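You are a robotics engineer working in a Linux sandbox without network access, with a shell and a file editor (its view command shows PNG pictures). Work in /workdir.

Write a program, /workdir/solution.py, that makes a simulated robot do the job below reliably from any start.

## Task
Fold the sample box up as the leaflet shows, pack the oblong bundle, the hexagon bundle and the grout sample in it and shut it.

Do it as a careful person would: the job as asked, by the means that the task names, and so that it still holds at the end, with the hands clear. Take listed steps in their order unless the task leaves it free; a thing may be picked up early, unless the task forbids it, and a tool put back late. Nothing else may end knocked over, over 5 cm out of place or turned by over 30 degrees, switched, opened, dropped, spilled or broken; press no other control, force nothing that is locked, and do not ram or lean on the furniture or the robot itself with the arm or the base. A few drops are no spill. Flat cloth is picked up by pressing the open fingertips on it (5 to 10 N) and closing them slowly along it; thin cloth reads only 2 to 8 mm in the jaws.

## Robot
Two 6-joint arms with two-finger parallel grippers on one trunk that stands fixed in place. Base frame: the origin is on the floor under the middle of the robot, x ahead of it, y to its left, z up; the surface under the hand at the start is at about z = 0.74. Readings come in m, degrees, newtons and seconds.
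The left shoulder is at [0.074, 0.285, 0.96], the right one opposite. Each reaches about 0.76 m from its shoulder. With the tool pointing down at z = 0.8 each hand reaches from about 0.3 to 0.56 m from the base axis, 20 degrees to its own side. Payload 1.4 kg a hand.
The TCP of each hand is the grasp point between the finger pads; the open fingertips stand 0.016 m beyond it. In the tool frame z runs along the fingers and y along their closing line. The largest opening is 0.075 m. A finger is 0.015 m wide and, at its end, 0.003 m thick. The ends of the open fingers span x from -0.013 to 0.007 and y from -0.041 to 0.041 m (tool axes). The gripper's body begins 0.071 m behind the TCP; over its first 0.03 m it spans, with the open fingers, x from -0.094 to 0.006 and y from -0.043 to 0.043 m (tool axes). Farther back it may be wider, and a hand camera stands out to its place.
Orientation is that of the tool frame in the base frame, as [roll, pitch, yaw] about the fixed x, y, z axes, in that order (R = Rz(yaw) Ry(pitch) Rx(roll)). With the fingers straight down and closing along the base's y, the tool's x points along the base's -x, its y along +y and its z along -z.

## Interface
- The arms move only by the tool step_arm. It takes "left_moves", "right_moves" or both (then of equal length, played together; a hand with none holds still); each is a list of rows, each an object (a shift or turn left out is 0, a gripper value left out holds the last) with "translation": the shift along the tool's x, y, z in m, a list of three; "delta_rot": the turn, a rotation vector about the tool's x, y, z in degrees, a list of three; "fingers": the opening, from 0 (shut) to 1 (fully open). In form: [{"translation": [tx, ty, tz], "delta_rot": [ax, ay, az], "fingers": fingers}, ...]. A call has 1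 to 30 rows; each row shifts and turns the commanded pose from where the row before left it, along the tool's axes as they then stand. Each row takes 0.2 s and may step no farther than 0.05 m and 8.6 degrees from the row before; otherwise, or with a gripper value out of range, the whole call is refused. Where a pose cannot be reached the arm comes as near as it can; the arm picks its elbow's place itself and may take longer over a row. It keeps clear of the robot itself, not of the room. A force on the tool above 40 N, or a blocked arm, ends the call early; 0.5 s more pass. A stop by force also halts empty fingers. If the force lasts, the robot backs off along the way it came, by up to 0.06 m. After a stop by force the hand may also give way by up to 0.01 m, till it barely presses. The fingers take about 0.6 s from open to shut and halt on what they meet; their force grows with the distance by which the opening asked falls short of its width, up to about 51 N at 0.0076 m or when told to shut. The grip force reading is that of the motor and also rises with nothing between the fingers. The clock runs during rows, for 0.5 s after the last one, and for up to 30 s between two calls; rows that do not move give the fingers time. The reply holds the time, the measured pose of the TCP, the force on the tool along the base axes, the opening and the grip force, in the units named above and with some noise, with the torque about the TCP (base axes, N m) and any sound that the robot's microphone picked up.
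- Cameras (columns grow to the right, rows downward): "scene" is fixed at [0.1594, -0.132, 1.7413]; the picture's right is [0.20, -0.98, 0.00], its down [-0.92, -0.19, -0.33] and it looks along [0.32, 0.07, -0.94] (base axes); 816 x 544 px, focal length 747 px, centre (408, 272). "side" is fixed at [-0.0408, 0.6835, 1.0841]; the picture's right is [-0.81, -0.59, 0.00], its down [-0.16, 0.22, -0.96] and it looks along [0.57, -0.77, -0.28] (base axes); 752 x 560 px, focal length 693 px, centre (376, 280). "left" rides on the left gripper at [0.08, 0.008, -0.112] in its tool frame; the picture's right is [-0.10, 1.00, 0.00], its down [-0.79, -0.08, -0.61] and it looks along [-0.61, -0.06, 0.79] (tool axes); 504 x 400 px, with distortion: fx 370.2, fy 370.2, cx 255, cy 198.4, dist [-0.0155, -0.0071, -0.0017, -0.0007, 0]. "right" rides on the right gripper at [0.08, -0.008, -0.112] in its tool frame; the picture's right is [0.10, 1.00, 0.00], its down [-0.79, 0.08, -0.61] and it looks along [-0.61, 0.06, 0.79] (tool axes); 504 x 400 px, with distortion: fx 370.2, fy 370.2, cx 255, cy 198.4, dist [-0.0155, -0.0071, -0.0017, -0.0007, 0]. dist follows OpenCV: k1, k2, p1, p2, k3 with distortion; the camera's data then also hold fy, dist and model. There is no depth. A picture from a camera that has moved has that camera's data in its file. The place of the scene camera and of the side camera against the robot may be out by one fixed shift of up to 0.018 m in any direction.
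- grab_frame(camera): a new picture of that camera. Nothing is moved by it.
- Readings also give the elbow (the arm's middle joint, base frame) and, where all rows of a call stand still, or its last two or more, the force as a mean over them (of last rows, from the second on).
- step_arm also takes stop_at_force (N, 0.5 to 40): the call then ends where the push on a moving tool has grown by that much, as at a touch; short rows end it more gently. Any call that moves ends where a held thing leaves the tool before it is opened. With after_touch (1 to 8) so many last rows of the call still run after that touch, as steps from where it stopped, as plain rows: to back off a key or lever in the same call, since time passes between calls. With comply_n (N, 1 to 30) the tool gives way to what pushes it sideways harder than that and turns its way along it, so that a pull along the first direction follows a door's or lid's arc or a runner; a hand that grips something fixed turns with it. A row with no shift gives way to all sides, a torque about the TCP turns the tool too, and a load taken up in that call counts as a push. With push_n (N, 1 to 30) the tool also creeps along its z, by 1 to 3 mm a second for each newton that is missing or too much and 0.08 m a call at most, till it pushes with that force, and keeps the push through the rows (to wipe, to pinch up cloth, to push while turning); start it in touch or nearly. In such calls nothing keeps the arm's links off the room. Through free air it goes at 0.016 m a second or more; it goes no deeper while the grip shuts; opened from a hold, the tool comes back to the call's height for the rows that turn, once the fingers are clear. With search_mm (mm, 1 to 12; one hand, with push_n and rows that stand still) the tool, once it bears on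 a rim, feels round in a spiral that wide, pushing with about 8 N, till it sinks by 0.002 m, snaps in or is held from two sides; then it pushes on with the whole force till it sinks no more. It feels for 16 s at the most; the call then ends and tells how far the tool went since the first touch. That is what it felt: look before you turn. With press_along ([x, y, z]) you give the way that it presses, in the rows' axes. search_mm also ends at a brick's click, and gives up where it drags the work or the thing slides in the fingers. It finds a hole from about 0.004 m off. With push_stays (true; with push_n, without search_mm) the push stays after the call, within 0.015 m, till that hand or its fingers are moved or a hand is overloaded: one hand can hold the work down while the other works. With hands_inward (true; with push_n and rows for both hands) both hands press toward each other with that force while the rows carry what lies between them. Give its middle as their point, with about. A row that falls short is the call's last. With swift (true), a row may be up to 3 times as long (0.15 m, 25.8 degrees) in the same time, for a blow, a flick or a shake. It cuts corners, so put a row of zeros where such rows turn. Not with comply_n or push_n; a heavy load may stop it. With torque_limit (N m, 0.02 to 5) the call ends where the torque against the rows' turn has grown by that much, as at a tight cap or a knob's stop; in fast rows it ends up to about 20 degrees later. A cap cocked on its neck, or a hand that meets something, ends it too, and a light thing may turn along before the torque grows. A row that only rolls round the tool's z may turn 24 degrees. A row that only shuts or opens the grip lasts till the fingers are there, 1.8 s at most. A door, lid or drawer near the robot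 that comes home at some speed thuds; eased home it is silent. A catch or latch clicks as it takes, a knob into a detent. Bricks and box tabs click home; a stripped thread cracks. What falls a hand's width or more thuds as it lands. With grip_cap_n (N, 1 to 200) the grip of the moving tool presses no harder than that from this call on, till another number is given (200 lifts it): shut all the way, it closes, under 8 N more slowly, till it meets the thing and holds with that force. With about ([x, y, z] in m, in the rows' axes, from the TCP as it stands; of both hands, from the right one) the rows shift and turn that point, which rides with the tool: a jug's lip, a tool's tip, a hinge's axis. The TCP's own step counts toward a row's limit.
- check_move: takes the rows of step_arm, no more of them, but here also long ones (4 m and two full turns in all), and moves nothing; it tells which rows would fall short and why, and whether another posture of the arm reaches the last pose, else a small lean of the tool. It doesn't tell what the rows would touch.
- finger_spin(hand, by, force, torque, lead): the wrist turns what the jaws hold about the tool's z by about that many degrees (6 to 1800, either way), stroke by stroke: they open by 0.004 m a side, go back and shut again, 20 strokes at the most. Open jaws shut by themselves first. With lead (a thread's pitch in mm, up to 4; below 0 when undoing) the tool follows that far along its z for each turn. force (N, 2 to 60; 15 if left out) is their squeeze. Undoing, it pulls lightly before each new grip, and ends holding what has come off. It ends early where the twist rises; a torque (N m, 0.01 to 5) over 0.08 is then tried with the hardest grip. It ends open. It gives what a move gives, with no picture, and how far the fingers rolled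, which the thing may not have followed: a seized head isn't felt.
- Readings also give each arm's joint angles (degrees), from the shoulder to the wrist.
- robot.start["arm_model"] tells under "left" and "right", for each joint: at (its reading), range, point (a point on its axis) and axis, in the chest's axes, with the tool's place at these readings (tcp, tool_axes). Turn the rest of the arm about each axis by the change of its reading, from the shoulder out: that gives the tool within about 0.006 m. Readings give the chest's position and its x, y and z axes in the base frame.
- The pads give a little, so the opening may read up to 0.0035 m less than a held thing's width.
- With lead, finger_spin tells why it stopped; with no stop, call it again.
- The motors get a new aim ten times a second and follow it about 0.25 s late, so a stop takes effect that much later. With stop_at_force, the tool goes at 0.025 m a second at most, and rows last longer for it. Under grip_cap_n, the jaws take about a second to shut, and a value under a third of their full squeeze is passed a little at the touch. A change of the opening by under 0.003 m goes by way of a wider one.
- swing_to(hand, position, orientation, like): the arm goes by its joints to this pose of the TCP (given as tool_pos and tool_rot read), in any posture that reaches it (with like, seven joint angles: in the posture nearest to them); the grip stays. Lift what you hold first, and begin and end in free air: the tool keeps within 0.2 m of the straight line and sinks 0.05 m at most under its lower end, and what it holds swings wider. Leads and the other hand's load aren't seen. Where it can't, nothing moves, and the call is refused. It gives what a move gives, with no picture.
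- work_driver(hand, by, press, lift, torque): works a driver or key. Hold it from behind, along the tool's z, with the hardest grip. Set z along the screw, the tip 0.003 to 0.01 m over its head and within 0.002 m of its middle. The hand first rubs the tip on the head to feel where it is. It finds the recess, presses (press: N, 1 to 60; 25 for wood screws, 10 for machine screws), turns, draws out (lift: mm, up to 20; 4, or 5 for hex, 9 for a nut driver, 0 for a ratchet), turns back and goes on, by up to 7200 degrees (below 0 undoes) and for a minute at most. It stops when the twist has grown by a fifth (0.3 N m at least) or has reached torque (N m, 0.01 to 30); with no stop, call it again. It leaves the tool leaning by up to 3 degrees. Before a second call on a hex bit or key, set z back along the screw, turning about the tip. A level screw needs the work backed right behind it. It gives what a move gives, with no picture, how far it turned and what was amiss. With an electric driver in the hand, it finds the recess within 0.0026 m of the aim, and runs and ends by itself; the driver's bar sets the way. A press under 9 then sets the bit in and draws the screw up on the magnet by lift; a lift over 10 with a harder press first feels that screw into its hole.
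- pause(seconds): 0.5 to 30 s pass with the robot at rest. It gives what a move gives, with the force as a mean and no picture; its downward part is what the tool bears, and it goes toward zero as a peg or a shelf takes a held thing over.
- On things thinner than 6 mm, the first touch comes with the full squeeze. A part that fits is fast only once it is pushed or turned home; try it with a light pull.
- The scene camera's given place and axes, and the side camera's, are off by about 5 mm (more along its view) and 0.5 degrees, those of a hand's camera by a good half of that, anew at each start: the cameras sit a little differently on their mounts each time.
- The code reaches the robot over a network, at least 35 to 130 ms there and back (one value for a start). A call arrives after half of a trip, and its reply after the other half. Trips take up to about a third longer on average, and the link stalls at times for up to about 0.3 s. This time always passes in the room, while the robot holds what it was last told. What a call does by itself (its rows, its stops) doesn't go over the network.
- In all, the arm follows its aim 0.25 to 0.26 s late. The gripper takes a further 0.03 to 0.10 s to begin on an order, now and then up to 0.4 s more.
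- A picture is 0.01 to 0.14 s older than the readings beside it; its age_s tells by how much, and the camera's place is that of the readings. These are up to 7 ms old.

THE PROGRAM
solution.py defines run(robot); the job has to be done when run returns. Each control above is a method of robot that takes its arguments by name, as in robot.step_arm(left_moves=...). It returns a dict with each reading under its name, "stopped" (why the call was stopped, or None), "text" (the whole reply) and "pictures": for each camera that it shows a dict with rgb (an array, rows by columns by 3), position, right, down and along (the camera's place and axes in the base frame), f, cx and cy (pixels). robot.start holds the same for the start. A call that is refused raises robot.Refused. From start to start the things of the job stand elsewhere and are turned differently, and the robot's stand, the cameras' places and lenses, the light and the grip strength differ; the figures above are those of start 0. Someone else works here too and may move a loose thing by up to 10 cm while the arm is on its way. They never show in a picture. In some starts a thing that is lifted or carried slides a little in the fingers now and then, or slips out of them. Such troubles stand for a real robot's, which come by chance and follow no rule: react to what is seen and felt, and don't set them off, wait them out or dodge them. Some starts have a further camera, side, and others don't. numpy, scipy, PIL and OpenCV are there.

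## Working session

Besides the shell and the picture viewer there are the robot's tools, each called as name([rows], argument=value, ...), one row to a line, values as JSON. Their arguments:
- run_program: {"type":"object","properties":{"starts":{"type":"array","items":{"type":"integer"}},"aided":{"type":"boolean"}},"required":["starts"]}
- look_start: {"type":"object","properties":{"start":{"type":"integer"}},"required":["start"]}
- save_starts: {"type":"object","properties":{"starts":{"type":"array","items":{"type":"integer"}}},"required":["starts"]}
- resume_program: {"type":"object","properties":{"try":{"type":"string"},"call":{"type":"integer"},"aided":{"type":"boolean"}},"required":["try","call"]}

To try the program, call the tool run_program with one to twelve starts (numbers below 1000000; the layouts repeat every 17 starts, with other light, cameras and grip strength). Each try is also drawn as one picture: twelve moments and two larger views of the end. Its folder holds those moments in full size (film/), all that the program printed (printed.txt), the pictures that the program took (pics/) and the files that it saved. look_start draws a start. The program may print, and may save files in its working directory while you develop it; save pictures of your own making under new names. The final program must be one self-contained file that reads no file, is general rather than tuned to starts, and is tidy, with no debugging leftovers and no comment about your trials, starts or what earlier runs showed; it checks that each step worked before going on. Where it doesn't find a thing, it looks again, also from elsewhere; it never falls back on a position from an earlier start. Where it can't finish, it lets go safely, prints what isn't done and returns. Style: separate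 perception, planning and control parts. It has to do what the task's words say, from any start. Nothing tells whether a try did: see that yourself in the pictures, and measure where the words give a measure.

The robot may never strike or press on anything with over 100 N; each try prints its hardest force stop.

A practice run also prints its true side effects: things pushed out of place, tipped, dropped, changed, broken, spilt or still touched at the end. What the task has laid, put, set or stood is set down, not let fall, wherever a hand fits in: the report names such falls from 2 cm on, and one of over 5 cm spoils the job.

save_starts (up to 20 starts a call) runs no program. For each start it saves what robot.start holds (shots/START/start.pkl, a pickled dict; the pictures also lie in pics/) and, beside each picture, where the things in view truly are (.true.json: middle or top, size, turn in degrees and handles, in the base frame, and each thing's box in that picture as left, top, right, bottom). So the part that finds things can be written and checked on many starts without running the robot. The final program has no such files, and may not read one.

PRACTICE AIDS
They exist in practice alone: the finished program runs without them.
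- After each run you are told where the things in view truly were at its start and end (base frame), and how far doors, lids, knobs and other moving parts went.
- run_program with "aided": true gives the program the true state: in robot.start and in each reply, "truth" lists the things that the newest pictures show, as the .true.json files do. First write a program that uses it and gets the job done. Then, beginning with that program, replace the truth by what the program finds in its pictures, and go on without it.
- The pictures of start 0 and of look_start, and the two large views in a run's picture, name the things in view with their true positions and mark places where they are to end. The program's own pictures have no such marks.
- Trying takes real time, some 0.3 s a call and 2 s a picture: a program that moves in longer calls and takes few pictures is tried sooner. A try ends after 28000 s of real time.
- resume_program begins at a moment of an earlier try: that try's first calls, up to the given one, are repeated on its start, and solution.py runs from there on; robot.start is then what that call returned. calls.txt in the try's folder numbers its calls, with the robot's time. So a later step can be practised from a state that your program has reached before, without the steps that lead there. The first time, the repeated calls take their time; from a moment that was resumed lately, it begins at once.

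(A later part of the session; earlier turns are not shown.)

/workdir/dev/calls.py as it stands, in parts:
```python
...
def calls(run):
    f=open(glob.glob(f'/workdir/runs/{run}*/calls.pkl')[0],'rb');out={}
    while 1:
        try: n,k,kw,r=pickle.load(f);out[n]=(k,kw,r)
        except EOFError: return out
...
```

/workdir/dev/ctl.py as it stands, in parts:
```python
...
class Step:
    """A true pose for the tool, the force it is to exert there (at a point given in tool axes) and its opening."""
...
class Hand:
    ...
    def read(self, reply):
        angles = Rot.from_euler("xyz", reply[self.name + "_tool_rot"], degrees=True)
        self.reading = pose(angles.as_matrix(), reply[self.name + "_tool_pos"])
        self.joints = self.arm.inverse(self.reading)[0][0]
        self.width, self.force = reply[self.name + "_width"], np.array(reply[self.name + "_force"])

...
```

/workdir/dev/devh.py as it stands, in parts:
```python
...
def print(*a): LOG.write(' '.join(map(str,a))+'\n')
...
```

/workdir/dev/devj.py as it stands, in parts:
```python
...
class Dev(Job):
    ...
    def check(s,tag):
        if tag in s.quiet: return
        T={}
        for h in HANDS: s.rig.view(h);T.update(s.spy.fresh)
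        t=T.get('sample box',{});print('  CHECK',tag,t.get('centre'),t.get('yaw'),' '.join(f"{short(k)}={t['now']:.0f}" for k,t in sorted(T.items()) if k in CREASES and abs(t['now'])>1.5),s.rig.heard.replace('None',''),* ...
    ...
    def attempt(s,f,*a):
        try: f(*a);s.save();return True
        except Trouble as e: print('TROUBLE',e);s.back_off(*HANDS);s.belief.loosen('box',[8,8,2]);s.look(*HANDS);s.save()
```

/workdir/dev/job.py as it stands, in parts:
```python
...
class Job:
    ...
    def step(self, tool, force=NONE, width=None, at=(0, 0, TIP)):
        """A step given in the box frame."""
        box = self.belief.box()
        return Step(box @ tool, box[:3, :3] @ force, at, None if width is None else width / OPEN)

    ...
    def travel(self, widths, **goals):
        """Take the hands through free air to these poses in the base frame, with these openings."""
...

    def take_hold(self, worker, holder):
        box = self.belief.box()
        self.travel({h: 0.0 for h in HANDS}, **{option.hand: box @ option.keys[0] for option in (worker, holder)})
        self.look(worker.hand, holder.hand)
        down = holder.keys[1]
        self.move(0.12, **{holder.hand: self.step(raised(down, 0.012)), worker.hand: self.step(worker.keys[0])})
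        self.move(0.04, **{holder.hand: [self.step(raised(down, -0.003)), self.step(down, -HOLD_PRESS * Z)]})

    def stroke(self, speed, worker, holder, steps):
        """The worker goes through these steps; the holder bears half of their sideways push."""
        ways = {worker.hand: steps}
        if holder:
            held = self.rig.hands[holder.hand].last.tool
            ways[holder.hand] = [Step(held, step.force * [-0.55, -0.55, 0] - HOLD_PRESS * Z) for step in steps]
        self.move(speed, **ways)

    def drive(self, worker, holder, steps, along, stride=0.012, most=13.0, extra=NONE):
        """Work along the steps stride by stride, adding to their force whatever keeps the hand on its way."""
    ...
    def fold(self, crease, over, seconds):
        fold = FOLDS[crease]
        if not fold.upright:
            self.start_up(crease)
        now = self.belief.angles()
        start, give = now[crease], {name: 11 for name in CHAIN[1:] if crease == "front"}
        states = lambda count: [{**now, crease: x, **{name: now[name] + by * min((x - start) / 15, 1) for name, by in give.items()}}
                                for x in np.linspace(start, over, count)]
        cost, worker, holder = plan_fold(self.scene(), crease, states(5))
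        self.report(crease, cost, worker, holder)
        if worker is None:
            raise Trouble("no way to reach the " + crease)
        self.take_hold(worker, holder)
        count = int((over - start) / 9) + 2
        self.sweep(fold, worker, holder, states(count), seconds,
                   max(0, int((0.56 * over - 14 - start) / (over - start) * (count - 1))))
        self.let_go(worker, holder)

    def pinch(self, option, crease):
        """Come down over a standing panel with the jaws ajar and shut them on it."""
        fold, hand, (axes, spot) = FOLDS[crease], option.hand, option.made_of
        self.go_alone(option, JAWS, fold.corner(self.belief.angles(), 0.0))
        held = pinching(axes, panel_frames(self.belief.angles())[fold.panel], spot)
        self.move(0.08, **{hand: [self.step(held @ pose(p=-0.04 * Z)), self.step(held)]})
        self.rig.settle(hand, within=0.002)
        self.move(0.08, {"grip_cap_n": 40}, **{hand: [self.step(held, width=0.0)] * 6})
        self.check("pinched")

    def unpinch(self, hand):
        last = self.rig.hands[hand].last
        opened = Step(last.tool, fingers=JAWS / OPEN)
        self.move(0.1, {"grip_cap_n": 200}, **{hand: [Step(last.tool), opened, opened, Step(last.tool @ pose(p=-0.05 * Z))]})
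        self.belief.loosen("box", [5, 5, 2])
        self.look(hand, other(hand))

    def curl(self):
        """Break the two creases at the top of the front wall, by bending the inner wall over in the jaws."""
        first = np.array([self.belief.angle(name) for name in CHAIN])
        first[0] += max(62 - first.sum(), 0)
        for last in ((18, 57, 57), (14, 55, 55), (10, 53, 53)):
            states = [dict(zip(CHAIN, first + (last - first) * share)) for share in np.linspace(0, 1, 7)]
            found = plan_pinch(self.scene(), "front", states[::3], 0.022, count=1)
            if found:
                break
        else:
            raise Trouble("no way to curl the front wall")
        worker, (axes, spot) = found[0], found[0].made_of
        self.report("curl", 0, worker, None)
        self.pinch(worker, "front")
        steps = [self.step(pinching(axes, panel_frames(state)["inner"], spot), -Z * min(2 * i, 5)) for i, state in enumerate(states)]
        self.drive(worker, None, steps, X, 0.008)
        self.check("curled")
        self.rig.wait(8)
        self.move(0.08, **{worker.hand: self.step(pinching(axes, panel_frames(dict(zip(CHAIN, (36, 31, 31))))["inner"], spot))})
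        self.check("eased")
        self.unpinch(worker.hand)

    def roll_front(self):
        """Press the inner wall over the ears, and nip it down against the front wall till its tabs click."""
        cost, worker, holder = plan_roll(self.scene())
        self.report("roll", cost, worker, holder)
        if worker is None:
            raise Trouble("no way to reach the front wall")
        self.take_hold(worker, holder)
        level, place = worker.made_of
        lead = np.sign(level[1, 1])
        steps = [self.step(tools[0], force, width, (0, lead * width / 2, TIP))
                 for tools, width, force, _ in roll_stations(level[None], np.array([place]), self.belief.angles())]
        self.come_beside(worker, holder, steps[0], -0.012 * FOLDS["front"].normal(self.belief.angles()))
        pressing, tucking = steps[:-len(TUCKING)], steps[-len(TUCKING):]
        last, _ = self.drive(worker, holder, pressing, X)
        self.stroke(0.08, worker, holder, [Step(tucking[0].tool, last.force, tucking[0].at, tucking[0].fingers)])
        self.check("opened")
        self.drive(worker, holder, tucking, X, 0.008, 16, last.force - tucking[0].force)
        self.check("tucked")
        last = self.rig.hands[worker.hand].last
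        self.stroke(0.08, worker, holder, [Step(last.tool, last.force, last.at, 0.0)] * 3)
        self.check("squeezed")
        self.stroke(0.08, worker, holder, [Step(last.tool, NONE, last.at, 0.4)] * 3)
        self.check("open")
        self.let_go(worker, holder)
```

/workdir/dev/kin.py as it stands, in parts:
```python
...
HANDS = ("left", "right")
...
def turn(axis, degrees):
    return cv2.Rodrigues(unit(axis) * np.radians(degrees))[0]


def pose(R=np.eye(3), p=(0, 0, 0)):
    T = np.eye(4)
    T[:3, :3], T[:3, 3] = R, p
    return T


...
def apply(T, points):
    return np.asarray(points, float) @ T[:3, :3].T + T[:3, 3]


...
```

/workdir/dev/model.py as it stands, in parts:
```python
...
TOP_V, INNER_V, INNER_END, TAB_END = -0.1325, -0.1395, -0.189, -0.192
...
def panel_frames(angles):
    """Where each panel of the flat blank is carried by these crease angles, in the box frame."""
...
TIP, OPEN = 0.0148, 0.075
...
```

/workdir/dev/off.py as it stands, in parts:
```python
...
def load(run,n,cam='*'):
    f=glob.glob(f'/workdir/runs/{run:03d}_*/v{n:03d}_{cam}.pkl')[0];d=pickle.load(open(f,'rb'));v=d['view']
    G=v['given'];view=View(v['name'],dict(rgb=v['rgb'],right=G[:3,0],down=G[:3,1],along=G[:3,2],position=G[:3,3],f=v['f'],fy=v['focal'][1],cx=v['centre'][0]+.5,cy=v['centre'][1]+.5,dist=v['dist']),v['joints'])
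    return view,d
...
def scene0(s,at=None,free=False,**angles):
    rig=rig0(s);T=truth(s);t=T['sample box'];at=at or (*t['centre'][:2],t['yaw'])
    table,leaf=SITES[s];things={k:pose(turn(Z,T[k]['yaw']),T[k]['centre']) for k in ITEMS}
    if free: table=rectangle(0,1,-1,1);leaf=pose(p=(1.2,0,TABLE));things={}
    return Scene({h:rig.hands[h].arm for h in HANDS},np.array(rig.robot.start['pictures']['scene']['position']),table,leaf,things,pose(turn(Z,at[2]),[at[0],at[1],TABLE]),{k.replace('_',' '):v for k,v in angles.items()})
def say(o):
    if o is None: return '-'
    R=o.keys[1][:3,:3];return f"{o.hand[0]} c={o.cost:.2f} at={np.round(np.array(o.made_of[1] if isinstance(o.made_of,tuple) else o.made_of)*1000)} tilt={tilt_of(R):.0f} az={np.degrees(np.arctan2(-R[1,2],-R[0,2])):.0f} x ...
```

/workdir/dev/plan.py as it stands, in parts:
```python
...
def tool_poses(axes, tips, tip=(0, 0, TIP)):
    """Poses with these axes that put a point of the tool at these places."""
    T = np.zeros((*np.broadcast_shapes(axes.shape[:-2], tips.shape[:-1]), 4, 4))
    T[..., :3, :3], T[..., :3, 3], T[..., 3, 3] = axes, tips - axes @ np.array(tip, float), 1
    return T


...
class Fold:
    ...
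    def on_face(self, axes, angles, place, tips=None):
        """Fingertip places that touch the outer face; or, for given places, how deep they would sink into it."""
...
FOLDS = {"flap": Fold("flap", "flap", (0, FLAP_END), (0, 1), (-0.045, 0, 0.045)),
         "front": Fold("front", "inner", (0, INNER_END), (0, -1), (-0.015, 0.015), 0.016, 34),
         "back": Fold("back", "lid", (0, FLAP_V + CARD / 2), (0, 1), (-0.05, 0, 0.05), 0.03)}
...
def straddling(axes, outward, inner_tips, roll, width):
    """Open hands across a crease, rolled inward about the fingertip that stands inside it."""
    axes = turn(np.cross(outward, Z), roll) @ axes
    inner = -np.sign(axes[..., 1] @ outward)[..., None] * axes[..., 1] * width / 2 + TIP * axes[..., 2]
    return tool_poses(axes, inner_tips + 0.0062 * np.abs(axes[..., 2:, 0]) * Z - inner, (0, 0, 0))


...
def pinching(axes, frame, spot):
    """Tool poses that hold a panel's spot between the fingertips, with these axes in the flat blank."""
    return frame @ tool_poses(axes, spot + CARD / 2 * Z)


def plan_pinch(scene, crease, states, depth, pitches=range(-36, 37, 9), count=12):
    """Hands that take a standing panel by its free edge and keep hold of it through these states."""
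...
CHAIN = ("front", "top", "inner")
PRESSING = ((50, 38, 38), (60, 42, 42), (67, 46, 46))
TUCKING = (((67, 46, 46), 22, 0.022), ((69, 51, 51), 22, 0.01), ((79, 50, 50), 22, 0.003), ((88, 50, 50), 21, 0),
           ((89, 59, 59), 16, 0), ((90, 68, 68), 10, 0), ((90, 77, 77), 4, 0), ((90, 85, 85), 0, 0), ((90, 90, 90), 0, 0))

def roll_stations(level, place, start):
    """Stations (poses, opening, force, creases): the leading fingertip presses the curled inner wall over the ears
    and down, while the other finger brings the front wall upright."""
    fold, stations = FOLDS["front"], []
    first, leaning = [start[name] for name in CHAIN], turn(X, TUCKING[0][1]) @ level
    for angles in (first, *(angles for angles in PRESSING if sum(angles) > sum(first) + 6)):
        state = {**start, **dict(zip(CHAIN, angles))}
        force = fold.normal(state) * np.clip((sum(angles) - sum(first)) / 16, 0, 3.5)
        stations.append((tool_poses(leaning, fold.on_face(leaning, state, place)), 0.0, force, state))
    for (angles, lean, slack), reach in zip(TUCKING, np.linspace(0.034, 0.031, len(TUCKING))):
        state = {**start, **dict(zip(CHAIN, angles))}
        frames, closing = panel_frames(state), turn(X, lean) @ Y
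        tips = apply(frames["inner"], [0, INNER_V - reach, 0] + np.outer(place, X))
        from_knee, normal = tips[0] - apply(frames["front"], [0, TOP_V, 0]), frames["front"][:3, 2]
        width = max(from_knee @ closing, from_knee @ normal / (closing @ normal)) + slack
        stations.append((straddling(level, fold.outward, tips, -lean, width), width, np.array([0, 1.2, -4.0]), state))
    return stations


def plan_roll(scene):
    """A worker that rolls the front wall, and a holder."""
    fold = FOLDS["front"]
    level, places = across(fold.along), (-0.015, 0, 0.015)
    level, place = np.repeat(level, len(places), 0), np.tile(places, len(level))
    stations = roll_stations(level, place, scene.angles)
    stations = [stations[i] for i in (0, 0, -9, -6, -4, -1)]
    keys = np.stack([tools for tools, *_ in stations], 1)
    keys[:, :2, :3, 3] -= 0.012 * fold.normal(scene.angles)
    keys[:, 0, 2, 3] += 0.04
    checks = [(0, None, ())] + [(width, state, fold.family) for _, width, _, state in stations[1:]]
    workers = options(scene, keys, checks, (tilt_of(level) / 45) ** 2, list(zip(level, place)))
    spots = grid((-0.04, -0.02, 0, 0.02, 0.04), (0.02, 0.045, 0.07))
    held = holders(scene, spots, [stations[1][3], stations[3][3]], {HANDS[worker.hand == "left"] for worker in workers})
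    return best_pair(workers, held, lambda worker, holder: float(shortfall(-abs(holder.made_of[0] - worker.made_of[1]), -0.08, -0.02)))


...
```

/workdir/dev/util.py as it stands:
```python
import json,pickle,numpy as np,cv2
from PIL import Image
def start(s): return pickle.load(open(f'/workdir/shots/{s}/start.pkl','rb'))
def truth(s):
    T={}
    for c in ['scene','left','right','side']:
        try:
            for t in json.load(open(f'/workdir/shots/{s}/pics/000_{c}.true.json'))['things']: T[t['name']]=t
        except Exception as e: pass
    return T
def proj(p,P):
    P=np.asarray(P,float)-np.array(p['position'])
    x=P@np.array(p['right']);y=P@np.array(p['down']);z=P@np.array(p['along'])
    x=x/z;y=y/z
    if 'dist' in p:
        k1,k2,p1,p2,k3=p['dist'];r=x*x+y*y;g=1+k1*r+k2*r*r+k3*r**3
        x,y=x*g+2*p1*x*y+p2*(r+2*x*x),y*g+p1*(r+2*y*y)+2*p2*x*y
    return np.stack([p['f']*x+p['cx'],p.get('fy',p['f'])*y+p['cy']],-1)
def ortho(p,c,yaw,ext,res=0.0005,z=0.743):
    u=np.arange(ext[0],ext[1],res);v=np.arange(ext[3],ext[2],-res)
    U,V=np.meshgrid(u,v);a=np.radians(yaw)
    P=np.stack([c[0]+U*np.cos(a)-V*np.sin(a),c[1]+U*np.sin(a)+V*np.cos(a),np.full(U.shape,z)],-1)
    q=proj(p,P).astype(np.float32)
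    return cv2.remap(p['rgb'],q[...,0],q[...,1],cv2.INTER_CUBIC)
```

```bash
cd /workdir; grep -v ' LOOK' runs/025_start17/log.txt | cut -c1-150 | sed -n '/BEFORE ROLL/,$p' | head -70; ls runs/025_start0/pics | sed -n '1,400p' | tr '\n' ' ' | cut -c1-3000
```

```text
BEFORE ROLL 241 {'near': 83, 'nfe': 85, 'nbe': 90, 'far': 69, 'ffe': 82, 'fbe': 85}
PLAN lift front 0.00 r c=1.67 at=[   8. -118.    3.] tilt=21 az=-172 x=179 | -
PLAN lift front 0.00 r c=1.66 at=[   8. -118.    3.] tilt=21 az=-172 x=179 | -
PLAN front 0.45 r c=0.34 at=-15.0 tilt=24 az=-135 x=154 | l c=0.07 at=[-50.  30.   3.] tilt=12 az=150 x=-179
  CHECK over [0.43, 0.009, 0.741] 28.0 far=69 fbe=84 ffe=89 front=85 inner=20 near=82 nbe=89 nfe=89 top=19  l: w=0.0 miss=[ 2.3 -1.6  2.5] Fz=10.3
CKPT 301
PLAN curl 0.00 r c=0.10 at=[  15. -167.    0.] tilt=27 az=-134 x=174 | -
  CHECK pinched [0.43, 0.01, 0.742] 28.0 far=69 fbe=84 ffe=83 front=46 inner=13 near=82 nbe=89 nfe=85 top=11  r: w=2.0 miss=[ 0.7 -1.3  1.9] Fz=1.7
   311 8/31 at 14 -124 64 FF [ 0.   0.  -4.3] miss 1 0 1 w2 | 36 26 31
   313 16/31 at 14 -119 58 FF [ 0.  0. -5.] miss 1 -0 -0 w2 | 30 28 51
   315 24/31 at 13 -117 47 FF [ 0.  0. -5.] miss 2 0 4 w2 | 21 28 73
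   317 31/31 at 13 -114 41 FF [-0.2  0.1 -4.6] miss 2 0 3 w2 | 17 27 88
   319 31/31 at 13 -114 42 FF [-0.3  0.2 -4.3] miss 2 0 3 w2 | 17 26 88
  CHECK curled [0.426, 0.011, 0.742] 28.0 far=69 fbe=84 ffe=82 front=17 inner=88 near=82 nbe=89 nfe=85 top=26  r: w=2.0 miss=[2.3 0.1 2.9] Fz=3.5
  CHECK eased [0.428, 0.015, 0.742] 28.0 far=69 fbe=84 ffe=82 front=32 inner=53 near=82 nbe=89 nfe=85 top=13  r: w=2.0 miss=[-0.5  0.3  5.9] Fz=-1.6
CKPT 329
PLAN roll 0.61 r c=0.34 at=-15.0 tilt=26 az=-124 x=175 | l c=0.27 at=[ 0. 70.  3.] tilt=12 az=150 x=-149
   338 12/63 at -15 -117 69 FF [ 0.   0.5 -0.4] miss -0 -1 3 w0 | 41 13 55 82 85 69 82
   340 24/63 at -15 -105 73 FF [-0.1  1.  -0.5] miss -0 -1 2 w0 | 52 13 55 82 85 69 82
   342 36/63 at -15 -94 74 FF [-0.1  1.3 -0.9] miss 0 -0 2 w0 | 60 14 58 82 85 69 82
   344 48/63 at -15 -82 74 FF [-0.2  1.5 -1.6] miss 0 0 2 w0 | 68 15 62 82 85 69 82
   346 60/63 at -16 -73 70 FF [-0.2  1.1 -2.4] miss 1 2 1 w0 | 73 18 68 82 86 68 90
   348 63/63 at -15 -72 70 FF [-0.2  1.1 -2.6] miss 0 3 -0 w0 | 75 18 68 82 87 68 92
   350 63/63 at -15 -70 70 FF [-0.1  1.3 -2.7] miss 0 1 -0 w0 | 77 18 68 82 87 69 94
  CHECK opened [0.428, 0.014, 0.741] 28.0 far=70 fbe=84 ffe=79 front=23 inner=77 near=82 nbe=89 nfe=85 top=19  l: w=0.0 miss=[ 2.7 -2.3  2.2] Fz=10.9 
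   355 8/75 at -15 -72 62 FF [-0.1  1.3 -2.7] miss 0 9 1 w50 | 20 20 88 82 85 70 79
   357 8/75 at -16 -69 62 FF [ 0.1  2.3 -3. ] miss 1 6 1 w50 | 22 22 92 82 85 70 79
   359 11/75 at -15 -65 61 FF [ 0.2  2.9 -3. ] miss 0 5 2 w50 | 25 23 103 82 85 70 83
   361 16/75 at -15 -62 61 FF [ 0.3  3.4 -3. ] miss 0 7 0 w45 | 31 24 108 82 92 70 91
   363 18/75 at -16 -60 60 FF [ 0.4  4.1 -3.3] miss 1 7 -0 w45 | 35 24 112 82 97 70 96
   365 21/75 at -15 -53 61 FF [ 0.6  4.9 -3.7] miss -0 2 -2 w45 | 37 23 116 81 104 70 99
   367 29/75 at -15 -35 58 FF [ 0.7  5.1 -4. ] miss -0 -11 -4 w41 | 40 22 122 79 111 70 105
   369 29/75 at -15 -35 58 FF [ 0.6  4.  -4.1] miss -0 -11 -3 w41 | 40 22 122 79 111 70 105
   371 29/75 at -15 -35 56 FF [ 0.5  2.9 -4.2] miss -0 -10 -2 w41 | 39 22 124 79 109 70 104
   373 29/75 at -14 -39 56 FF [ 0.4  1.8 -4.1] miss -1 -7 -1 w41 | 38 22 124 79 104 70 100
   375 31/75 at -14 -40 53 FF [ 0.3  1.1 -3.9] miss -1 -5 -1 w41 | 32 22 126 79 96 70 95
   377 35/75 at -14 -44 50 FF [ 0.2  0.6 -3.9] miss -1 -2 -2 w41 | 26 22 128 79 90 70 90
   379 43/75 at -14 -47 42 FF [ 0.2  0.5 -4. ] miss -1 -2 -2 w36 | 26 22 133 79 90 70 90
   381 51/75 at -14 -50 35 FF [ 0.2  0.5 -4.1] miss -1 -3 -1 w31 | 27 22 138 79 90 70 90
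   383 59/75 at -15 -55 25 FF [ 0.2  0.3 -4.2] miss 0 -4 4 w25 | 28 21 146 79 89 70 88
   385 64/75 at -16 -59 23 FF [ 0.  -0.1 -3.5] miss 1 -4 3 w20 | 27 18 143 78 90 70 90
   387 69/75 at -16 -65 21 FF [-0.1 -0.4 -2.9] miss 1 -3 2 w15 | 21 16 136 78 87 70 87
   389 75/75 at -17 -75 20 FF [-0.3 -0.6 -2.5] miss 2 2 3 w9 | 25 13 95 78 85 70 83
   391 75/75 at -17 -75 20 FF [-0.4 -0.6 -2.2] miss 2 2 3 w9 | 25 13 95 78 85 70 83
  CHECK tucked [0.428, 0.014, 0.741] 28.0 far=70 fbe=84 ffe=83 front=25 inner=95 near=78 nbe=89 nfe=85 top=13  l: w=0.0 miss=[ 2.7 -3.   2.5] Fz=11.5 
  CHECK squeezed [0.428, 0.014, 0.741] 28.0 far=70 fbe=84 ffe=83 front=29 inner=83 near=78 nbe=89 nfe=85 top=13  l: w=0.0 miss=[ 2.7 -3.   2.5] Fz=12.
  CHECK open [0.428, 0.014, 0.741] 28.0 far=70 fbe=84 ffe=83 front=22 inner=78 near=78 nbe=89 nfe=85 top=11  l: w=0.0 miss=[ 3.8 -2.6  2.6] Fz=10.8 r:
CKPT 403
000_left.json 000_left.png 000_right.json 000_right.png 000_scene.json 000_scene.png 000_side.json 000_side.png 003_right.json 003_right.png 004_left.json 004_left.png 007_left.json 007_left.png 019_left.json 019_left.png 020_right.json 020_right.png 023_right.json 023_right.png 024_left.json 024_left.png 026_left.json 026_left.png 038_left.json 038_left.png 039_right.json 039_right.png 042_right.json 042_right.png 043_left.json 043_left.png 079_left.json 079_left.png 080_right.json 080_right.png 085_right.json 085_right.png 086_left.json 086_left.png 089_right.json 089_right.png 090_left.json 090_left.png 093_left.json 093_left.png 102_left.json 102_left.png 103_right.json 103_right.png 106_left.json 106_left.png 107_right.json 107_right.png 126_left.json 126_left.png 127_right.json 127_right.png 132_left.json 132_left.png 133_right.json 133_right.png 136_right.json 136_right.png 137_left.json 137_left.png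 156_left.json 156_left.png 157_right.json 157_right.png 162_right.json 162_right.png 163_left.json 163_left.png 166_right.json 166_right.png 167_left.json 167_left.png 185_left.json 185_left.png 186_right.json 186_right.png 191_right.json 191_right.png 192_left.json 192_left.png 194_left.json 194_left.png 195_right.json 195_right.png 217_left.json 217_left.png 218_right.json 218_right.png 222_left.json 222_left.png 223_right.json 223_right.png 226_left.json 226_left.png 227_right.json 227_right.png 247_left.json 247_left.png 248_right.json 248_right.png 252_left.json 252_left.png 253_right.json 253_right.png 256_left.json 256_left.png 257_right.json 257_right.png 259_right.json 259_right.png 270_right.json 270_right.png 271_left.json 271_left.png 274_right.json 274_right.png 275_left.json 275_left.png 296_left.json 296_left.png 297_right.json 297_right.png 302_right.json 302_right.png 303_left.json 303_left.png 306_left.json 306_left.png 307_right.json 307_right.png 311_left.json 311_left.png 312_right.json 312_right.png 314_right.json 314_right.png 316_right.json 316_right.png 318_right.json 318_right.png 320_right.json 320_right.png 322_right.json 322_right.png 323_left.json 323_left.png 324_right.json 324_right.png 327_left.json 327_left.png 328_right.json 328_right.png 330_right.json 330_right.png 331_left.json 331_left.png 335_right.json 335_right.png 336_left.json 336_left.png 343_right.json 343_right.png 345_right.json 345_right.png 348_right.json 348_right.png 350_right.json 350_right.png 352_right.json 352_right.png 354_right.json 354_right.png 356_left.json 356_left.png 357_right.json 357_right.png 359_right.json 359_right.png 361_right.json 361_right.png 363_right.json 363_right.png 365_right.json 365_right.png 367_right.json 367_right.png 369_right.json 369_right.png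 371_right.json 371_right.png 373_right.json 373_right.png 375_right.json 375_right.png 377_right.json 377_right.png 379_right.json 379_right.png 381_right.json 381_right.png 383_right.json 383_right.png 385_right.json 385_right.png 387_right.json 387_right.png 389_righ
```

```bash
cd /workdir; cat dev/mont.py; python3 dev/mont.py 025_start0 4 420 'pics/276*' 'pics/284*' 'pics/314*' 'pics/316_r*' 'pics/320_r*' 'pics/327_l*' 'pics/331_l*' 'pics/345_r*' 2>&1 | tail -3; ls runs/025_start0/film
```

```text
import sys,glob
from PIL import Image,ImageDraw
# mont.py run cols width name...
run=glob.glob(f'/workdir/runs/{int(sys.argv[1]):03d}_*')[0];cols=int(sys.argv[2]);w=int(sys.argv[3])
fs=[]
for n in sys.argv[4:]: fs+=sorted(glob.glob(f'{run}/pics/{n}*.png')+glob.glob(f'{run}/{n}*.png')+glob.glob(f'{run}/{n}*.jpg'))
h=int(w*.78);M=Image.new('RGB',(cols*w,-(-len(fs)//cols)*h))
for i,f in enumerate(fs):
    im=Image.open(f).convert('RGB');k=min(w/im.width,h/im.height);im=im.resize((int(im.width*k),int(im.height*k)),Image.LANCZOS);ImageDraw.Draw(im).text((3,3),f.split('/')[-1],fill=(255,255,0));M.paste(im,(i%cols*w,i//cols*h))
M.save('/tmp/m.png')
    run=glob.glob(f'/workdir/runs/{int(sys.argv[1]):03d}_*')[0];cols=int(sys.argv[2]);w=int(sys.argv[3])
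                                   ~~~^^^^^^^^^^^^^
ValueError: invalid literal for int() with base 10: '025_start0'
00_0s.png
01_31s.png
02_56s.png
03_80s.png
04_108s.png
05_136s.png
06_176s.png
07_227s.png
08_280s.png
09_333s.png
10_411s.png
11_495s.png
```

```bash
cd /workdir; sed -i "s|run=glob.glob(f'/workdir/runs/{int(sys.argv\[1\]):03d}_\*')\[0\]|run=glob.glob('/workdir/runs/'+(sys.argv[1] if '_' in sys.argv[1] else '%03d_*'%int(sys.argv[1])))[0]|" dev/mont.py; python3 dev/mont.py 025_start0 3 500 '284_r' '285_l' '314_r' '316_r' '323_l' '331_l' '345_r' '356_l' '336_l'
```

```text
(no output)
```

View /tmp/m.png

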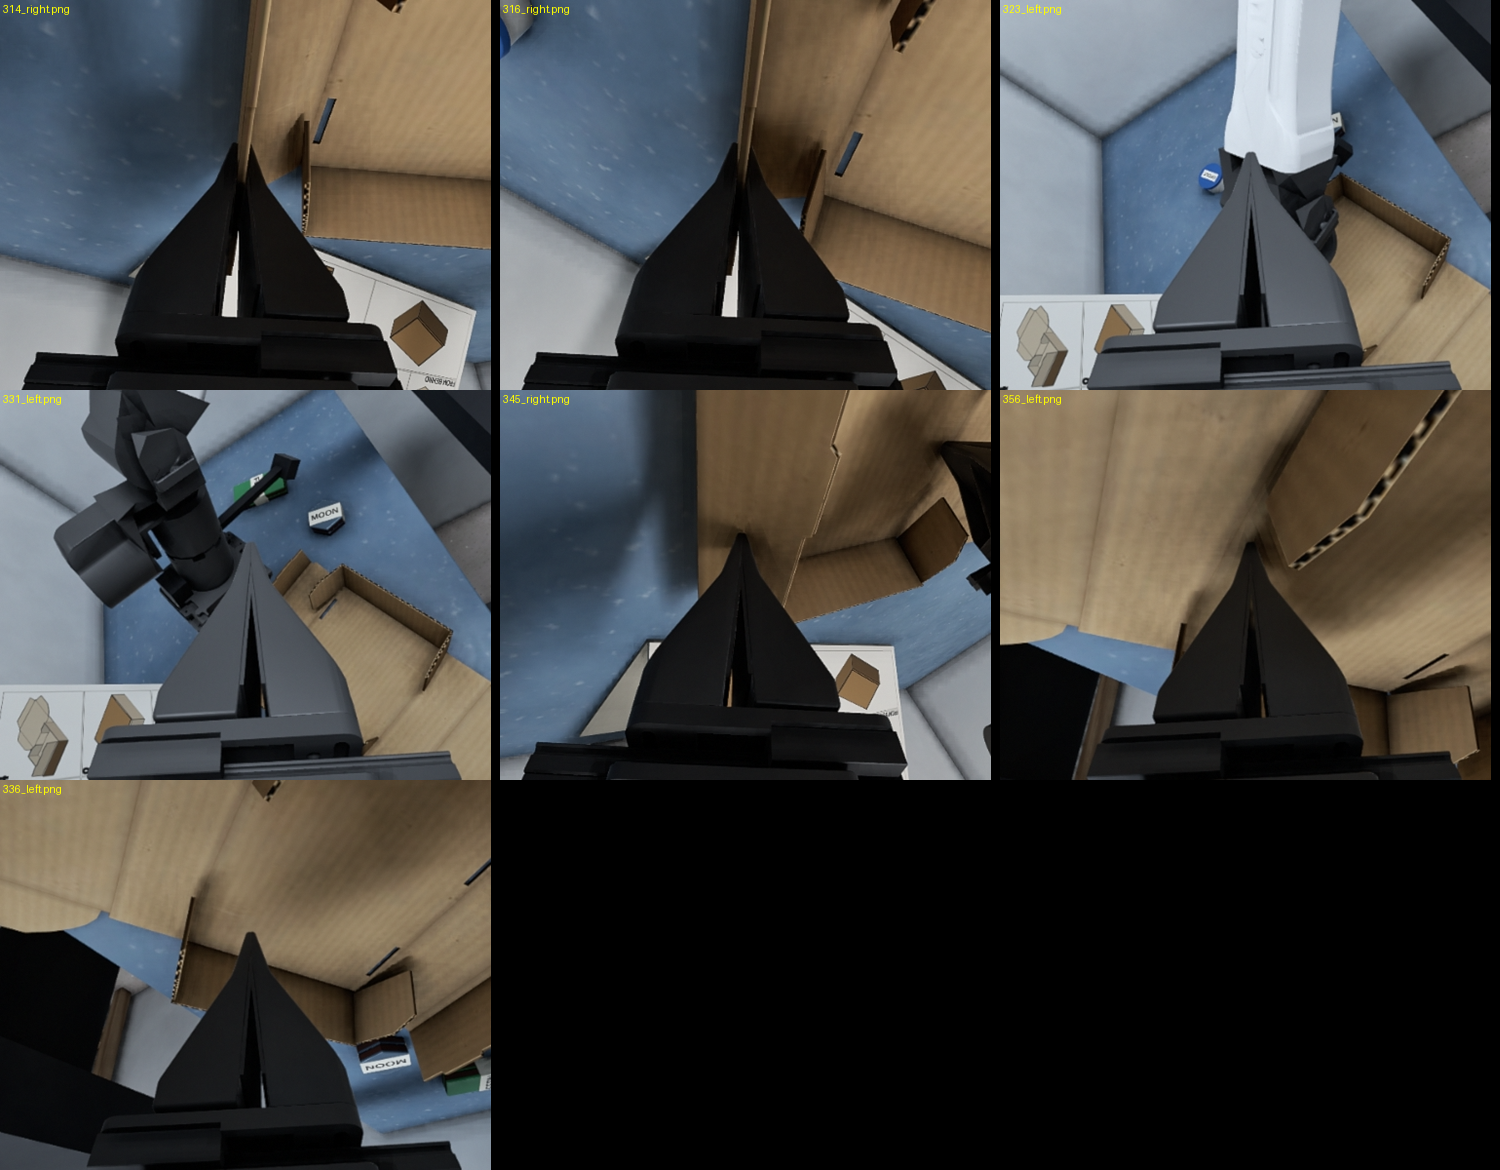

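```bash
cd /workdir; sed -n '262,270p' runs/025_start0/calls.txt | cut -c1-120; sed -n '299,303p' runs/025_start17/calls.txt | cut -c1-120; cat dev/mk.sh
python3 - <<'E'
import re
p=open('dev/plan.py').read()
old=p[p.index("def roll_stations"):p.index("def plan_roll")]
new='''def roll_stations(level, place, start):
    """Stations (poses, opening, force, creases): the leading fingertip presses the curled inner wall over the ears
    and down, while the other finger brings the front wall upright."""
    fold, pressing, tucking = FOLDS["front"], [], []
    for (angles, lean, slack), reach in zip(TUCKING, np.linspace(0.034, 0.031, len(TUCKING))):
        state = {**start, **dict(zip(CHAIN, angles))}
        frames, closing = panel_frames(state), turn(X, lean) @ Y
        tips = apply(frames["inner"], [0, INNER_V - reach, 0] + np.outer(place, X))
        from_knee, normal = tips[0] - apply(frames["front"], [0, TOP_V, 0]), frames["front"][:3, 2]
        width = max(from_knee @ closing, from_knee @ normal / (closing @ normal)) + slack
        tucking.append((straddling(level, fold.outward, tips, -lean, width), width, np.array([0, 1.2, -4.0]), state))
    first, leaning, width = [start[name] for name in CHAIN], turn(X, TUCKING[0][1]) @ level, tucking[0][1]
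    aside = np.sign(leaning[:, 1:2, 1]) * leaning[:, :, 1] * width / 2
    for angles in (first, *(angles for angles in PRESSING if sum(angles) > sum(first) + 6)):
        state = {**start, **dict(zip(CHAIN, angles))}
        force = fold.normal(state) * np.clip((sum(angles) - sum(first)) / 16, 0, 3.5)
        pressing.append((tool_poses(leaning, fold.on_face(leaning, state, place) - aside), width, force, state))
    return pressing + tucking


'''
p=p.replace(old,new)
p=p.replace("PRESSING = ((50, 38, 38), (60, 42, 42), (67, 46, 46))","PRESSING = ((50, 38, 38), (60, 42, 42))")
p=p.replace("checks = [(0, None, ())] + [(width, state, fold.family) for _, width, _, state in stations[1:]]","checks = [(stations[0][1], None, ())] + [(width, state, fold.family) for _, width, _, state in stations[1:]]")
open('dev/plan.py','w').write(p)
j=open('dev/job.py').read()
j=j.replace('''    def take_hold(self, worker, holder):
        box = self.belief.box()
        self.travel({h: 0.0 for h in HANDS}, **''','''    def take_hold(self, worker, holder, width=0.0):
        box = self.belief.box()
        self.travel({worker.hand: width, holder.hand: 0.0}, **''')
j=j.replace('''        self.take_hold(worker, holder)
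        level, place = worker.made_of
        lead = np.sign(level[1, 1])
        steps = [self.step(tools[0], force, width, (0, lead * width / 2, TIP))
                 for tools, width, force, _ in roll_stations(level[None], np.array([place]), self.belief.angles())]
''','''        level, place = worker.made_of
        stations = roll_stations(level[None], np.array([place]), self.belief.angles())
        self.take_hold(worker, holder, stations[0][1])
        steps = [self.step(tools[0], force, width, (0, np.sign(level[1, 1]) * width / 2, TIP))
                 for tools, width, force, _ in stations]
''')
j=j.replace('''        pressing, tucking = steps[:-len(TUCKING)], steps[-len(TUCKING):]
        last, _ = self.drive(worker, holder, pressing, X)
        self.stroke(0.08, worker, holder, [Step(tucking[0].tool, last.force, tucking[0].at, tucking[0].fingers)])
        self.check("opened")
        self.drive(worker, holder, tucking, X, 0.008, 16, last.force - tucking[0].force)
''','''        self.drive(worker, holder, steps, X, 0.009, 16)
''')
j=j.replace('''    def curl(self):''','''    def curl(self, deep=True):''')
j=j.replace('''        for last in ((18, 57, 57), (14, 55, 55), (10, 53, 53)):''','''        if deep:
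            first = np.array([first[0], first[1] + first[2], 0])
        for last in ((14, 118, 0), (12, 112, 0), (10, 106, 0)) if deep else ((18, 57, 57), (14, 55, 55), (10, 53, 53)):''')
j=j.replace("states[::3], 0.022, count=1)","states[::3], 0.053 if deep else 0.022, count=1)")
j=j.replace("dict(zip(CHAIN, (36, 31, 31)))","dict(zip(CHAIN, (34, 62, 0) if deep else (36, 31, 31)))")
j=j.replace("self.step(held @ pose(p=-0.04 * Z)), self.step(held)","self.step(held @ pose(p=-(depth + 0.015) * Z)), self.step(held)")
j=j.replace("        held = pinching(axes, panel_frames(self.belief.angles())[fold.panel], spot)\n","        held, depth = pinching(axes, panel_frames(self.belief.angles())[fold.panel], spot), (fold.edge - spot) @ fold.outward\n")
j=j.replace("def unpinch(self, hand):","def unpinch(self, hand, back=0.05):").replace("Step(last.tool @ pose(p=-0.05 * Z))","Step(last.tool @ pose(p=-back * Z))").replace("        self.unpinch(worker.hand)\n","        self.unpinch(worker.hand, 0.075 if deep else 0.05)\n")
open('dev/job.py','w').write(j)
E
cat > dev/e14.py <<'E'
def run(robot):
    t=robot.start['time_s']
    a=abs(t-T0)<abs(t-T17)
    j=Dev(robot,'025_start0/ck266' if a else '025_start17/ck301')
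    j.check('resumed')
    j.watch=CHAIN
    j.attempt(j.curl,a)
    j.watch=CHAIN+('near','near front ear','far','far front ear')
    j.attempt(j.roll_front)
E
python3 - <<'E'
import pickle
def t(run,n):
    f=open(f'/workdir/runs/{run}/calls.pkl','rb');last=None
    while 1:
        try: c=pickle.load(f)
        except EOFError: break
        if c[0]<=n: last=c[3]['time_s']
    return last
print(t('025_start0',266),t('025_start17',301))
E
```

```text
262 390.1 s pause
263 392.1 s step_arm
264 394.6 s step_arm
265 394.6 s grab_frame
266 395.7 s grab_frame
267 404.1 s step_arm
268 405.9 s step_arm
269 406.0 s grab_frame
270 408.0 s grab_frame
299 471.4 s step_arm
300 471.5 s grab_frame
301 472.8 s grab_frame
302 478.8 s step_arm
303 479.0 s grab_frame
#!/bin/bash
cd /workdir/dev; cat kin.py model.py shape.py see.py place.py plan.py ctl.py job.py devh.py devj.py "$@" > ../solution.py; python3 -m py_compile ../solution.py
394.6 471.4
```

```bash
cd /workdir; sed -i 's/T0/394.6/;s/T17/471.4/' dev/e14.py; dev/mk.sh e14.py; cat dev/t3.py; cat > dev/t5.py <<'E'
exec(open('/workdir/dev/off.py').read())
for s in (0,6,9):
    sc=scene0(s,near=76,far=76,near_front_ear=85,far_front_ear=85,near_back_ear=85,far_back_ear=85,front=46,top=10,inner=9)
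    first=np.array([46,19,0])
    for last in ((14, 118, 0), (12, 112, 0), (10, 106, 0)):
        states = [dict(zip(CHAIN, first + (last - first) * share)) for share in np.linspace(0, 1, 7)]
        f=plan_pinch(sc,'front',states[::3],0.053,count=1);print(s,last,[say(o) for o in f])
    sc.angles.update(front=33,top=55,inner=5)
    c,w,h=plan_roll(sc);print(c,say(w),say(h))
E
python3 dev/t5.py
```

```text
exec(open('/workdir/dev/off.py').read())
E4=dict(near=83,far=83,near_front_ear=85,far_front_ear=85,near_back_ear=85,far_back_ear=85)
for s in (0,6,8,9,11,13):
    sc=scene0(s,front=0,top=12,inner=4,**E4)
    cost,w,h=plan_fold(sc,'front',[dict(front=x,top=12+11*(x>0),inner=4+11*(x>0)) for x in np.linspace(0,84,5)]);print(s,cost,say(w),say(h))
    sc=scene0(s,front=44,top=12,inner=6,**E4);first=np.array([44,12,6])
    for last in ((18, 57, 57), (14, 55, 55), (10, 53, 53)):
        f=plan_pinch(sc,'front',[dict(zip(CHAIN,first+(last-first)*k)) for k in(0,.5,1)],.022,count=1);print('  ',[say(o) for o in f])
    sc=scene0(s,front=36,top=31,inner=31,**E4)
    cost,w,h=plan_roll(sc);print('  ',cost,say(w),say(h))
0 (14, 118, 0) ['r c=0.66 at=[ -15. -136.    0.] tilt=26 az=-111 x=176']
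0 (12, 112, 0) ['r c=0.29 at=[ -15. -136.    0.] tilt=26 az=-111 x=176']
0 (10, 106, 0) ['r c=0.77 at=[ -15. -136.    0.] tilt=26 az=-111 x=176']
0.5047188337849249 r c=0.03 at=-15.0 tilt=23 az=-108 x=177 l c=0.30 at=[ 0. 70.  3.] tilt=12 az=30 x=30
6 (14, 118, 0) []
6 (12, 112, 0) ['r c=1.17 at=[  15. -136.    0.] tilt=36 az=-140 x=168']
6 (10, 106, 0) ['r c=0.77 at=[ -15. -136.    0.] tilt=26 az=-111 x=176']
0.6954406542216605 r c=0.05 at=-15.0 tilt=22 az=-90 x=180 l c=0.65 at=[ 0. 70.  3.] tilt=24 az=150 x=-175
9 (14, 118, 0) ['r c=0.66 at=[ -15. -136.    0.] tilt=26 az=-111 x=176']
9 (12, 112, 0) ['r c=0.29 at=[ -15. -136.    0.] tilt=26 az=-111 x=176']
9 (10, 106, 0) ['r c=0.77 at=[ -15. -136.    0.] tilt=26 az=-111 x=176']
0.7827674095128708 r c=0.05 at=-15.0 tilt=22 az=-90 x=180 l c=0.73 at=[ 0. 70.  3.] tilt=12 az=150 x=-149
```

resume_program(try="025_start0", call=264, aided=true)

```text
start 0: the program ran to its end; ended at 477 s after 89 calls; force stops 0; side effects: none; picture: runs/026_start0/film.png
truly, at the start (base frame, m): sample box middle [0.415, -0.011, 0.741], turned 27.0 degrees; oblong bundle middle [0.444, -0.365, 0.75], turned -12.0 degrees; sample box inside top [0.415, -0.009, 0.743], turned 27.0 degrees; hexagon bundle middle [0.358, -0.232, 0.75], turned 76.0 degrees; grout sample middle [0.57, -0.247, 0.755], turned -47.0 degrees; sample box left back ear middle [0.263, 0.033, 0.741], turned to 0.0 degrees (shut 90.0, open 0.0); sample box back wall middle [0.368, 0.085, 0.741], turned to -0.0 degrees (shut 90.0, open 0.0); sample box left lid wing middle [0.225, 0.132, 0.741], turned to 0.0 degrees (shut 90.0, open 0.0); sample box left side middle [0.311, -0.063, 0.741], turned to 0.0 degrees (shut 90.0, open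 0.0); sample box lid middle [0.322, 0.177, 0.741], turned to -0.0 degrees (shut 90.0, open 0.0); sample box left front ear middle [0.359, -0.159, 0.741], turned to -0.0 degrees (shut 90.0, open 0.0); sample box right back ear middle [0.472, 0.137, 0.741], turned to 0.0 degrees (shut 90.0, open 0.0); sample box lid flap middle [0.278, 0.264, 0.741], turned to 0.0 degrees (shut 90.0, open 0.0); sample box right lid wing middle [0.416, 0.227, 0.741], turned to 0.0 degrees (shut 90.0, open 0.0); sample box front wall middle [0.463, -0.107, 0.741], turned to -0.0 degrees (shut 90.0, open 0.0); sample box right side middle [0.52, 0.042, 0.741], turned to 0.0 degrees (shut 90.0, open 0.0)
truly, at the end (base frame, m): sample box middle [0.418, 0.017, 0.741], turned 27.0 degrees; oblong bundle middle [0.444, -0.365, 0.75], turned -12.0 degrees; sample box inside top [0.417, 0.019, 0.743], turned 27.0 degrees; hexagon bundle middle [0.358, -0.232, 0.75], turned 76.0 degrees; grout sample middle [0.57, -0.247, 0.755], turned -47.0 degrees; sample box inner wall middle [0.463, -0.069, 0.809], turned to 10.9 degrees (shut 90.0, open 0.0); sample box wall top middle [0.47, -0.082, 0.785], turned to 59.5 degrees (shut 90.0, open 0.0); sample box front wall middle [0.463, -0.069, 0.762], turned to 51.8 degrees (shut 90.0, open 0.0); sample box left front ear middle [0.397, -0.084, 0.771], turned to 86.2 degrees (shut 90.0, open 0.0); sample box left back ear middle [0.32, 0.06, 0.771], turned to 80.8 degrees (shut 90.0, open 0.0); sample box back wall middle [0.369, 0.112, 0.741], turned to 0.0 degrees (shut 90.0, open 0.0); sample box left side middle [0.334, -0.027, 0.767], turned to 82.4 degrees (shut 90.0, open 0.0); sample box right back ear middle [0.473, 0.166, 0.744], turned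 to -0.4 degrees (shut 90.0, open 0.0); sample box right side middle [0.522, 0.071, 0.745], turned to 7.1 degrees (shut 90.0, open 0.0); sample box right front ear middle [0.571, -0.024, 0.745], turned to 0.2 degrees (shut 90.0, open 0.0); sample box lid middle [0.322, 0.203, 0.741], turned to -0.0 degrees (shut 90.0, open 0.0)
truly, parts that move: sample box left back ear turns from 90 (shut) to 0 (open) degrees: 0 at the start, -7.1 to 144.9 on the way, 80.8 at the end; sample box back wall turns from 90 (shut) to 0 (open) degrees: -0 at the start, -0.9 to 0.2 on the way, 0 at the end; sample box left lid wing turns from 90 (shut) to 0 (open) degrees: 0 at the start, 0 to 0 on the way, 0 at the end; sample box left side turns from 90 (shut) to 0 (open) degrees: 0 at the start, 0 to 138 on the way, 82.4 at the end; sample box lid turns from 90 (shut) to 0 (open) degrees: -0 at the start, -0.2 to 0.2 on the way, -0 at the end; sample box left front ear turns from 90 (shut) to 0 (open) degrees: -0 at the start, -7.1 to 150 on the way, 86.2 at the end; sample box right back ear turns from 90 (shut) to 0 (open) degrees: 0 at the start, -0.4 to 0.1 on the way, -0.4 at the end; sample box lid flap turns from 90 (shut) to 0 (open) degrees: 0 at the start, 0 to 0 on the way, 0 at the end
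```

resume_program(try="025_start17", call=299, aided=true)

```text
start 17: the program ran to its end; ended at 548 s after 76 calls; force stops 0; side effects: sample box inner is still touched; picture: runs/027_start17/film.png
truly, at the start (base frame, m): sample box middle [0.415, -0.011, 0.741], turned 27.0 degrees; oblong bundle middle [0.444, -0.365, 0.75], turned -12.0 degrees; sample box inside top [0.415, -0.009, 0.743], turned 27.0 degrees; hexagon bundle middle [0.358, -0.232, 0.75], turned 76.0 degrees; grout sample middle [0.57, -0.247, 0.755], turned -47.0 degrees; sample box left back ear middle [0.263, 0.033, 0.741], turned to 0.0 degrees (shut 90.0, open 0.0); sample box left front ear middle [0.359, -0.159, 0.741], turned to -0.0 degrees (shut 90.0, open 0.0); sample box left lid wing middle [0.225, 0.132, 0.741], turned to 0.0 degrees (shut 90.0, open 0.0); sample box back wall middle [0.368, 0.085, 0.741], turned to -0.0 degrees (shut 90.0, open 0.0); sample box left side middle [0.311, -0.063, 0.741], turned to 0.0 degrees (shut 90.0, open 0.0); sample box lid middle [0.322, 0.177, 0.741], turned to -0.0 degrees (shut 90.0, open 0.0); sample box inner wall middle [0.489, -0.158, 0.741], turned to -0.0 degrees (shut 90.0, open 0.0); sample box lid flap middle [0.278, 0.264, 0.741], turned to 0.0 degrees (shut 90.0, open 0.0); sample box wall top middle [0.476, -0.132, 0.741], turned to -0.0 degrees (shut 90.0, open 0.0); sample box right back ear middle [0.472, 0.137, 0.741], turned to 0.0 degrees (shut 90.0, open 0.0); sample box right lid wing middle [0.416, 0.227, 0.741], turned to 0.0 degrees (shut 90.0, open 0.0)
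truly, at the end (base frame, m): sample box middle [0.407, 0.04, 0.741], turned 27.0 degrees; oblong bundle middle [0.444, -0.365, 0.75], turned -12.0 degrees; sample box inside top [0.406, 0.042, 0.743], turned 27.0 degrees; hexagon bundle middle [0.358, -0.232, 0.75], turned 76.0 degrees; grout sample middle [0.57, -0.247, 0.755], turned -47.0 degrees; sample box inner wall middle [0.447, -0.038, 0.811], turned to 9.5 degrees (shut 90.0, open 0.0); sample box wall top middle [0.455, -0.054, 0.788], turned to 60.9 degrees (shut 90.0, open 0.0); sample box front wall middle [0.45, -0.044, 0.764], turned to 59.4 degrees (shut 90.0, open 0.0); sample box left front ear middle [0.385, -0.062, 0.771], turned to 83.6 degrees (shut 90.0, open 0.0); sample box left back ear middle [0.31, 0.082, 0.77], turned to 84.2 degrees (shut 90.0, open 0.0); sample box right front ear middle [0.506, 0.001, 0.774], turned to 85.1 degrees (shut 90.0, open 0.0); sample box right back ear middle [0.434, 0.145, 0.774], turned to 85.5 degrees (shut 90.0, open 0.0); sample box left side middle [0.322, -0.003, 0.767], turned to 82.7 degrees (shut 90.0, open 0.0); sample box back wall middle [0.358, 0.136, 0.741], turned to 0.0 degrees (shut 90.0, open 0.0); sample box right side middle [0.495, 0.085, 0.766], turned to 73.2 degrees (shut 90.0, open 0.0); sample box lid middle [0.311, 0.227, 0.741], turned to -0.0 degrees (shut 90.0, open 0.0)
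truly, parts that move: sample box left back ear turns from 90 (shut) to 0 (open) degrees: 0 at the start, -8.2 to 146.5 on the way, 84.2 at the end; sample box left front ear turns from 90 (shut) to 0 (open) degrees: -0 at the start, -8.2 to 143.2 on the way, 83.6 at the end; sample box left lid wing turns from 90 (shut) to 0 (open) degrees: 0 at the start, 0 to 0.1 on the way, 0.1 at the end; sample box back wall turns from 90 (shut) to 0 (open) degrees: -0 at the start, -1.8 to 0.2 on the way, 0 at the end; sample box left side turns from 90 (shut) to 0 (open) degrees: 0 at the start, 0 to 138.6 on the way, 82.7 at the end; sample box lid turns from 90 (shut) to 0 (open) degrees: -0 at the start, -0.7 to 0.1 on the way, -0 at the end; sample box inner wall turns from 90 (shut) to 0 (open) degrees: -0 at the start, -0 to 21.8 on the way, 9.5 at the end; sample box lid flap turns from 90 (shut) to 0 (open) degrees: 0 at the start, 0 to 0 on the way, 0 at the end
```

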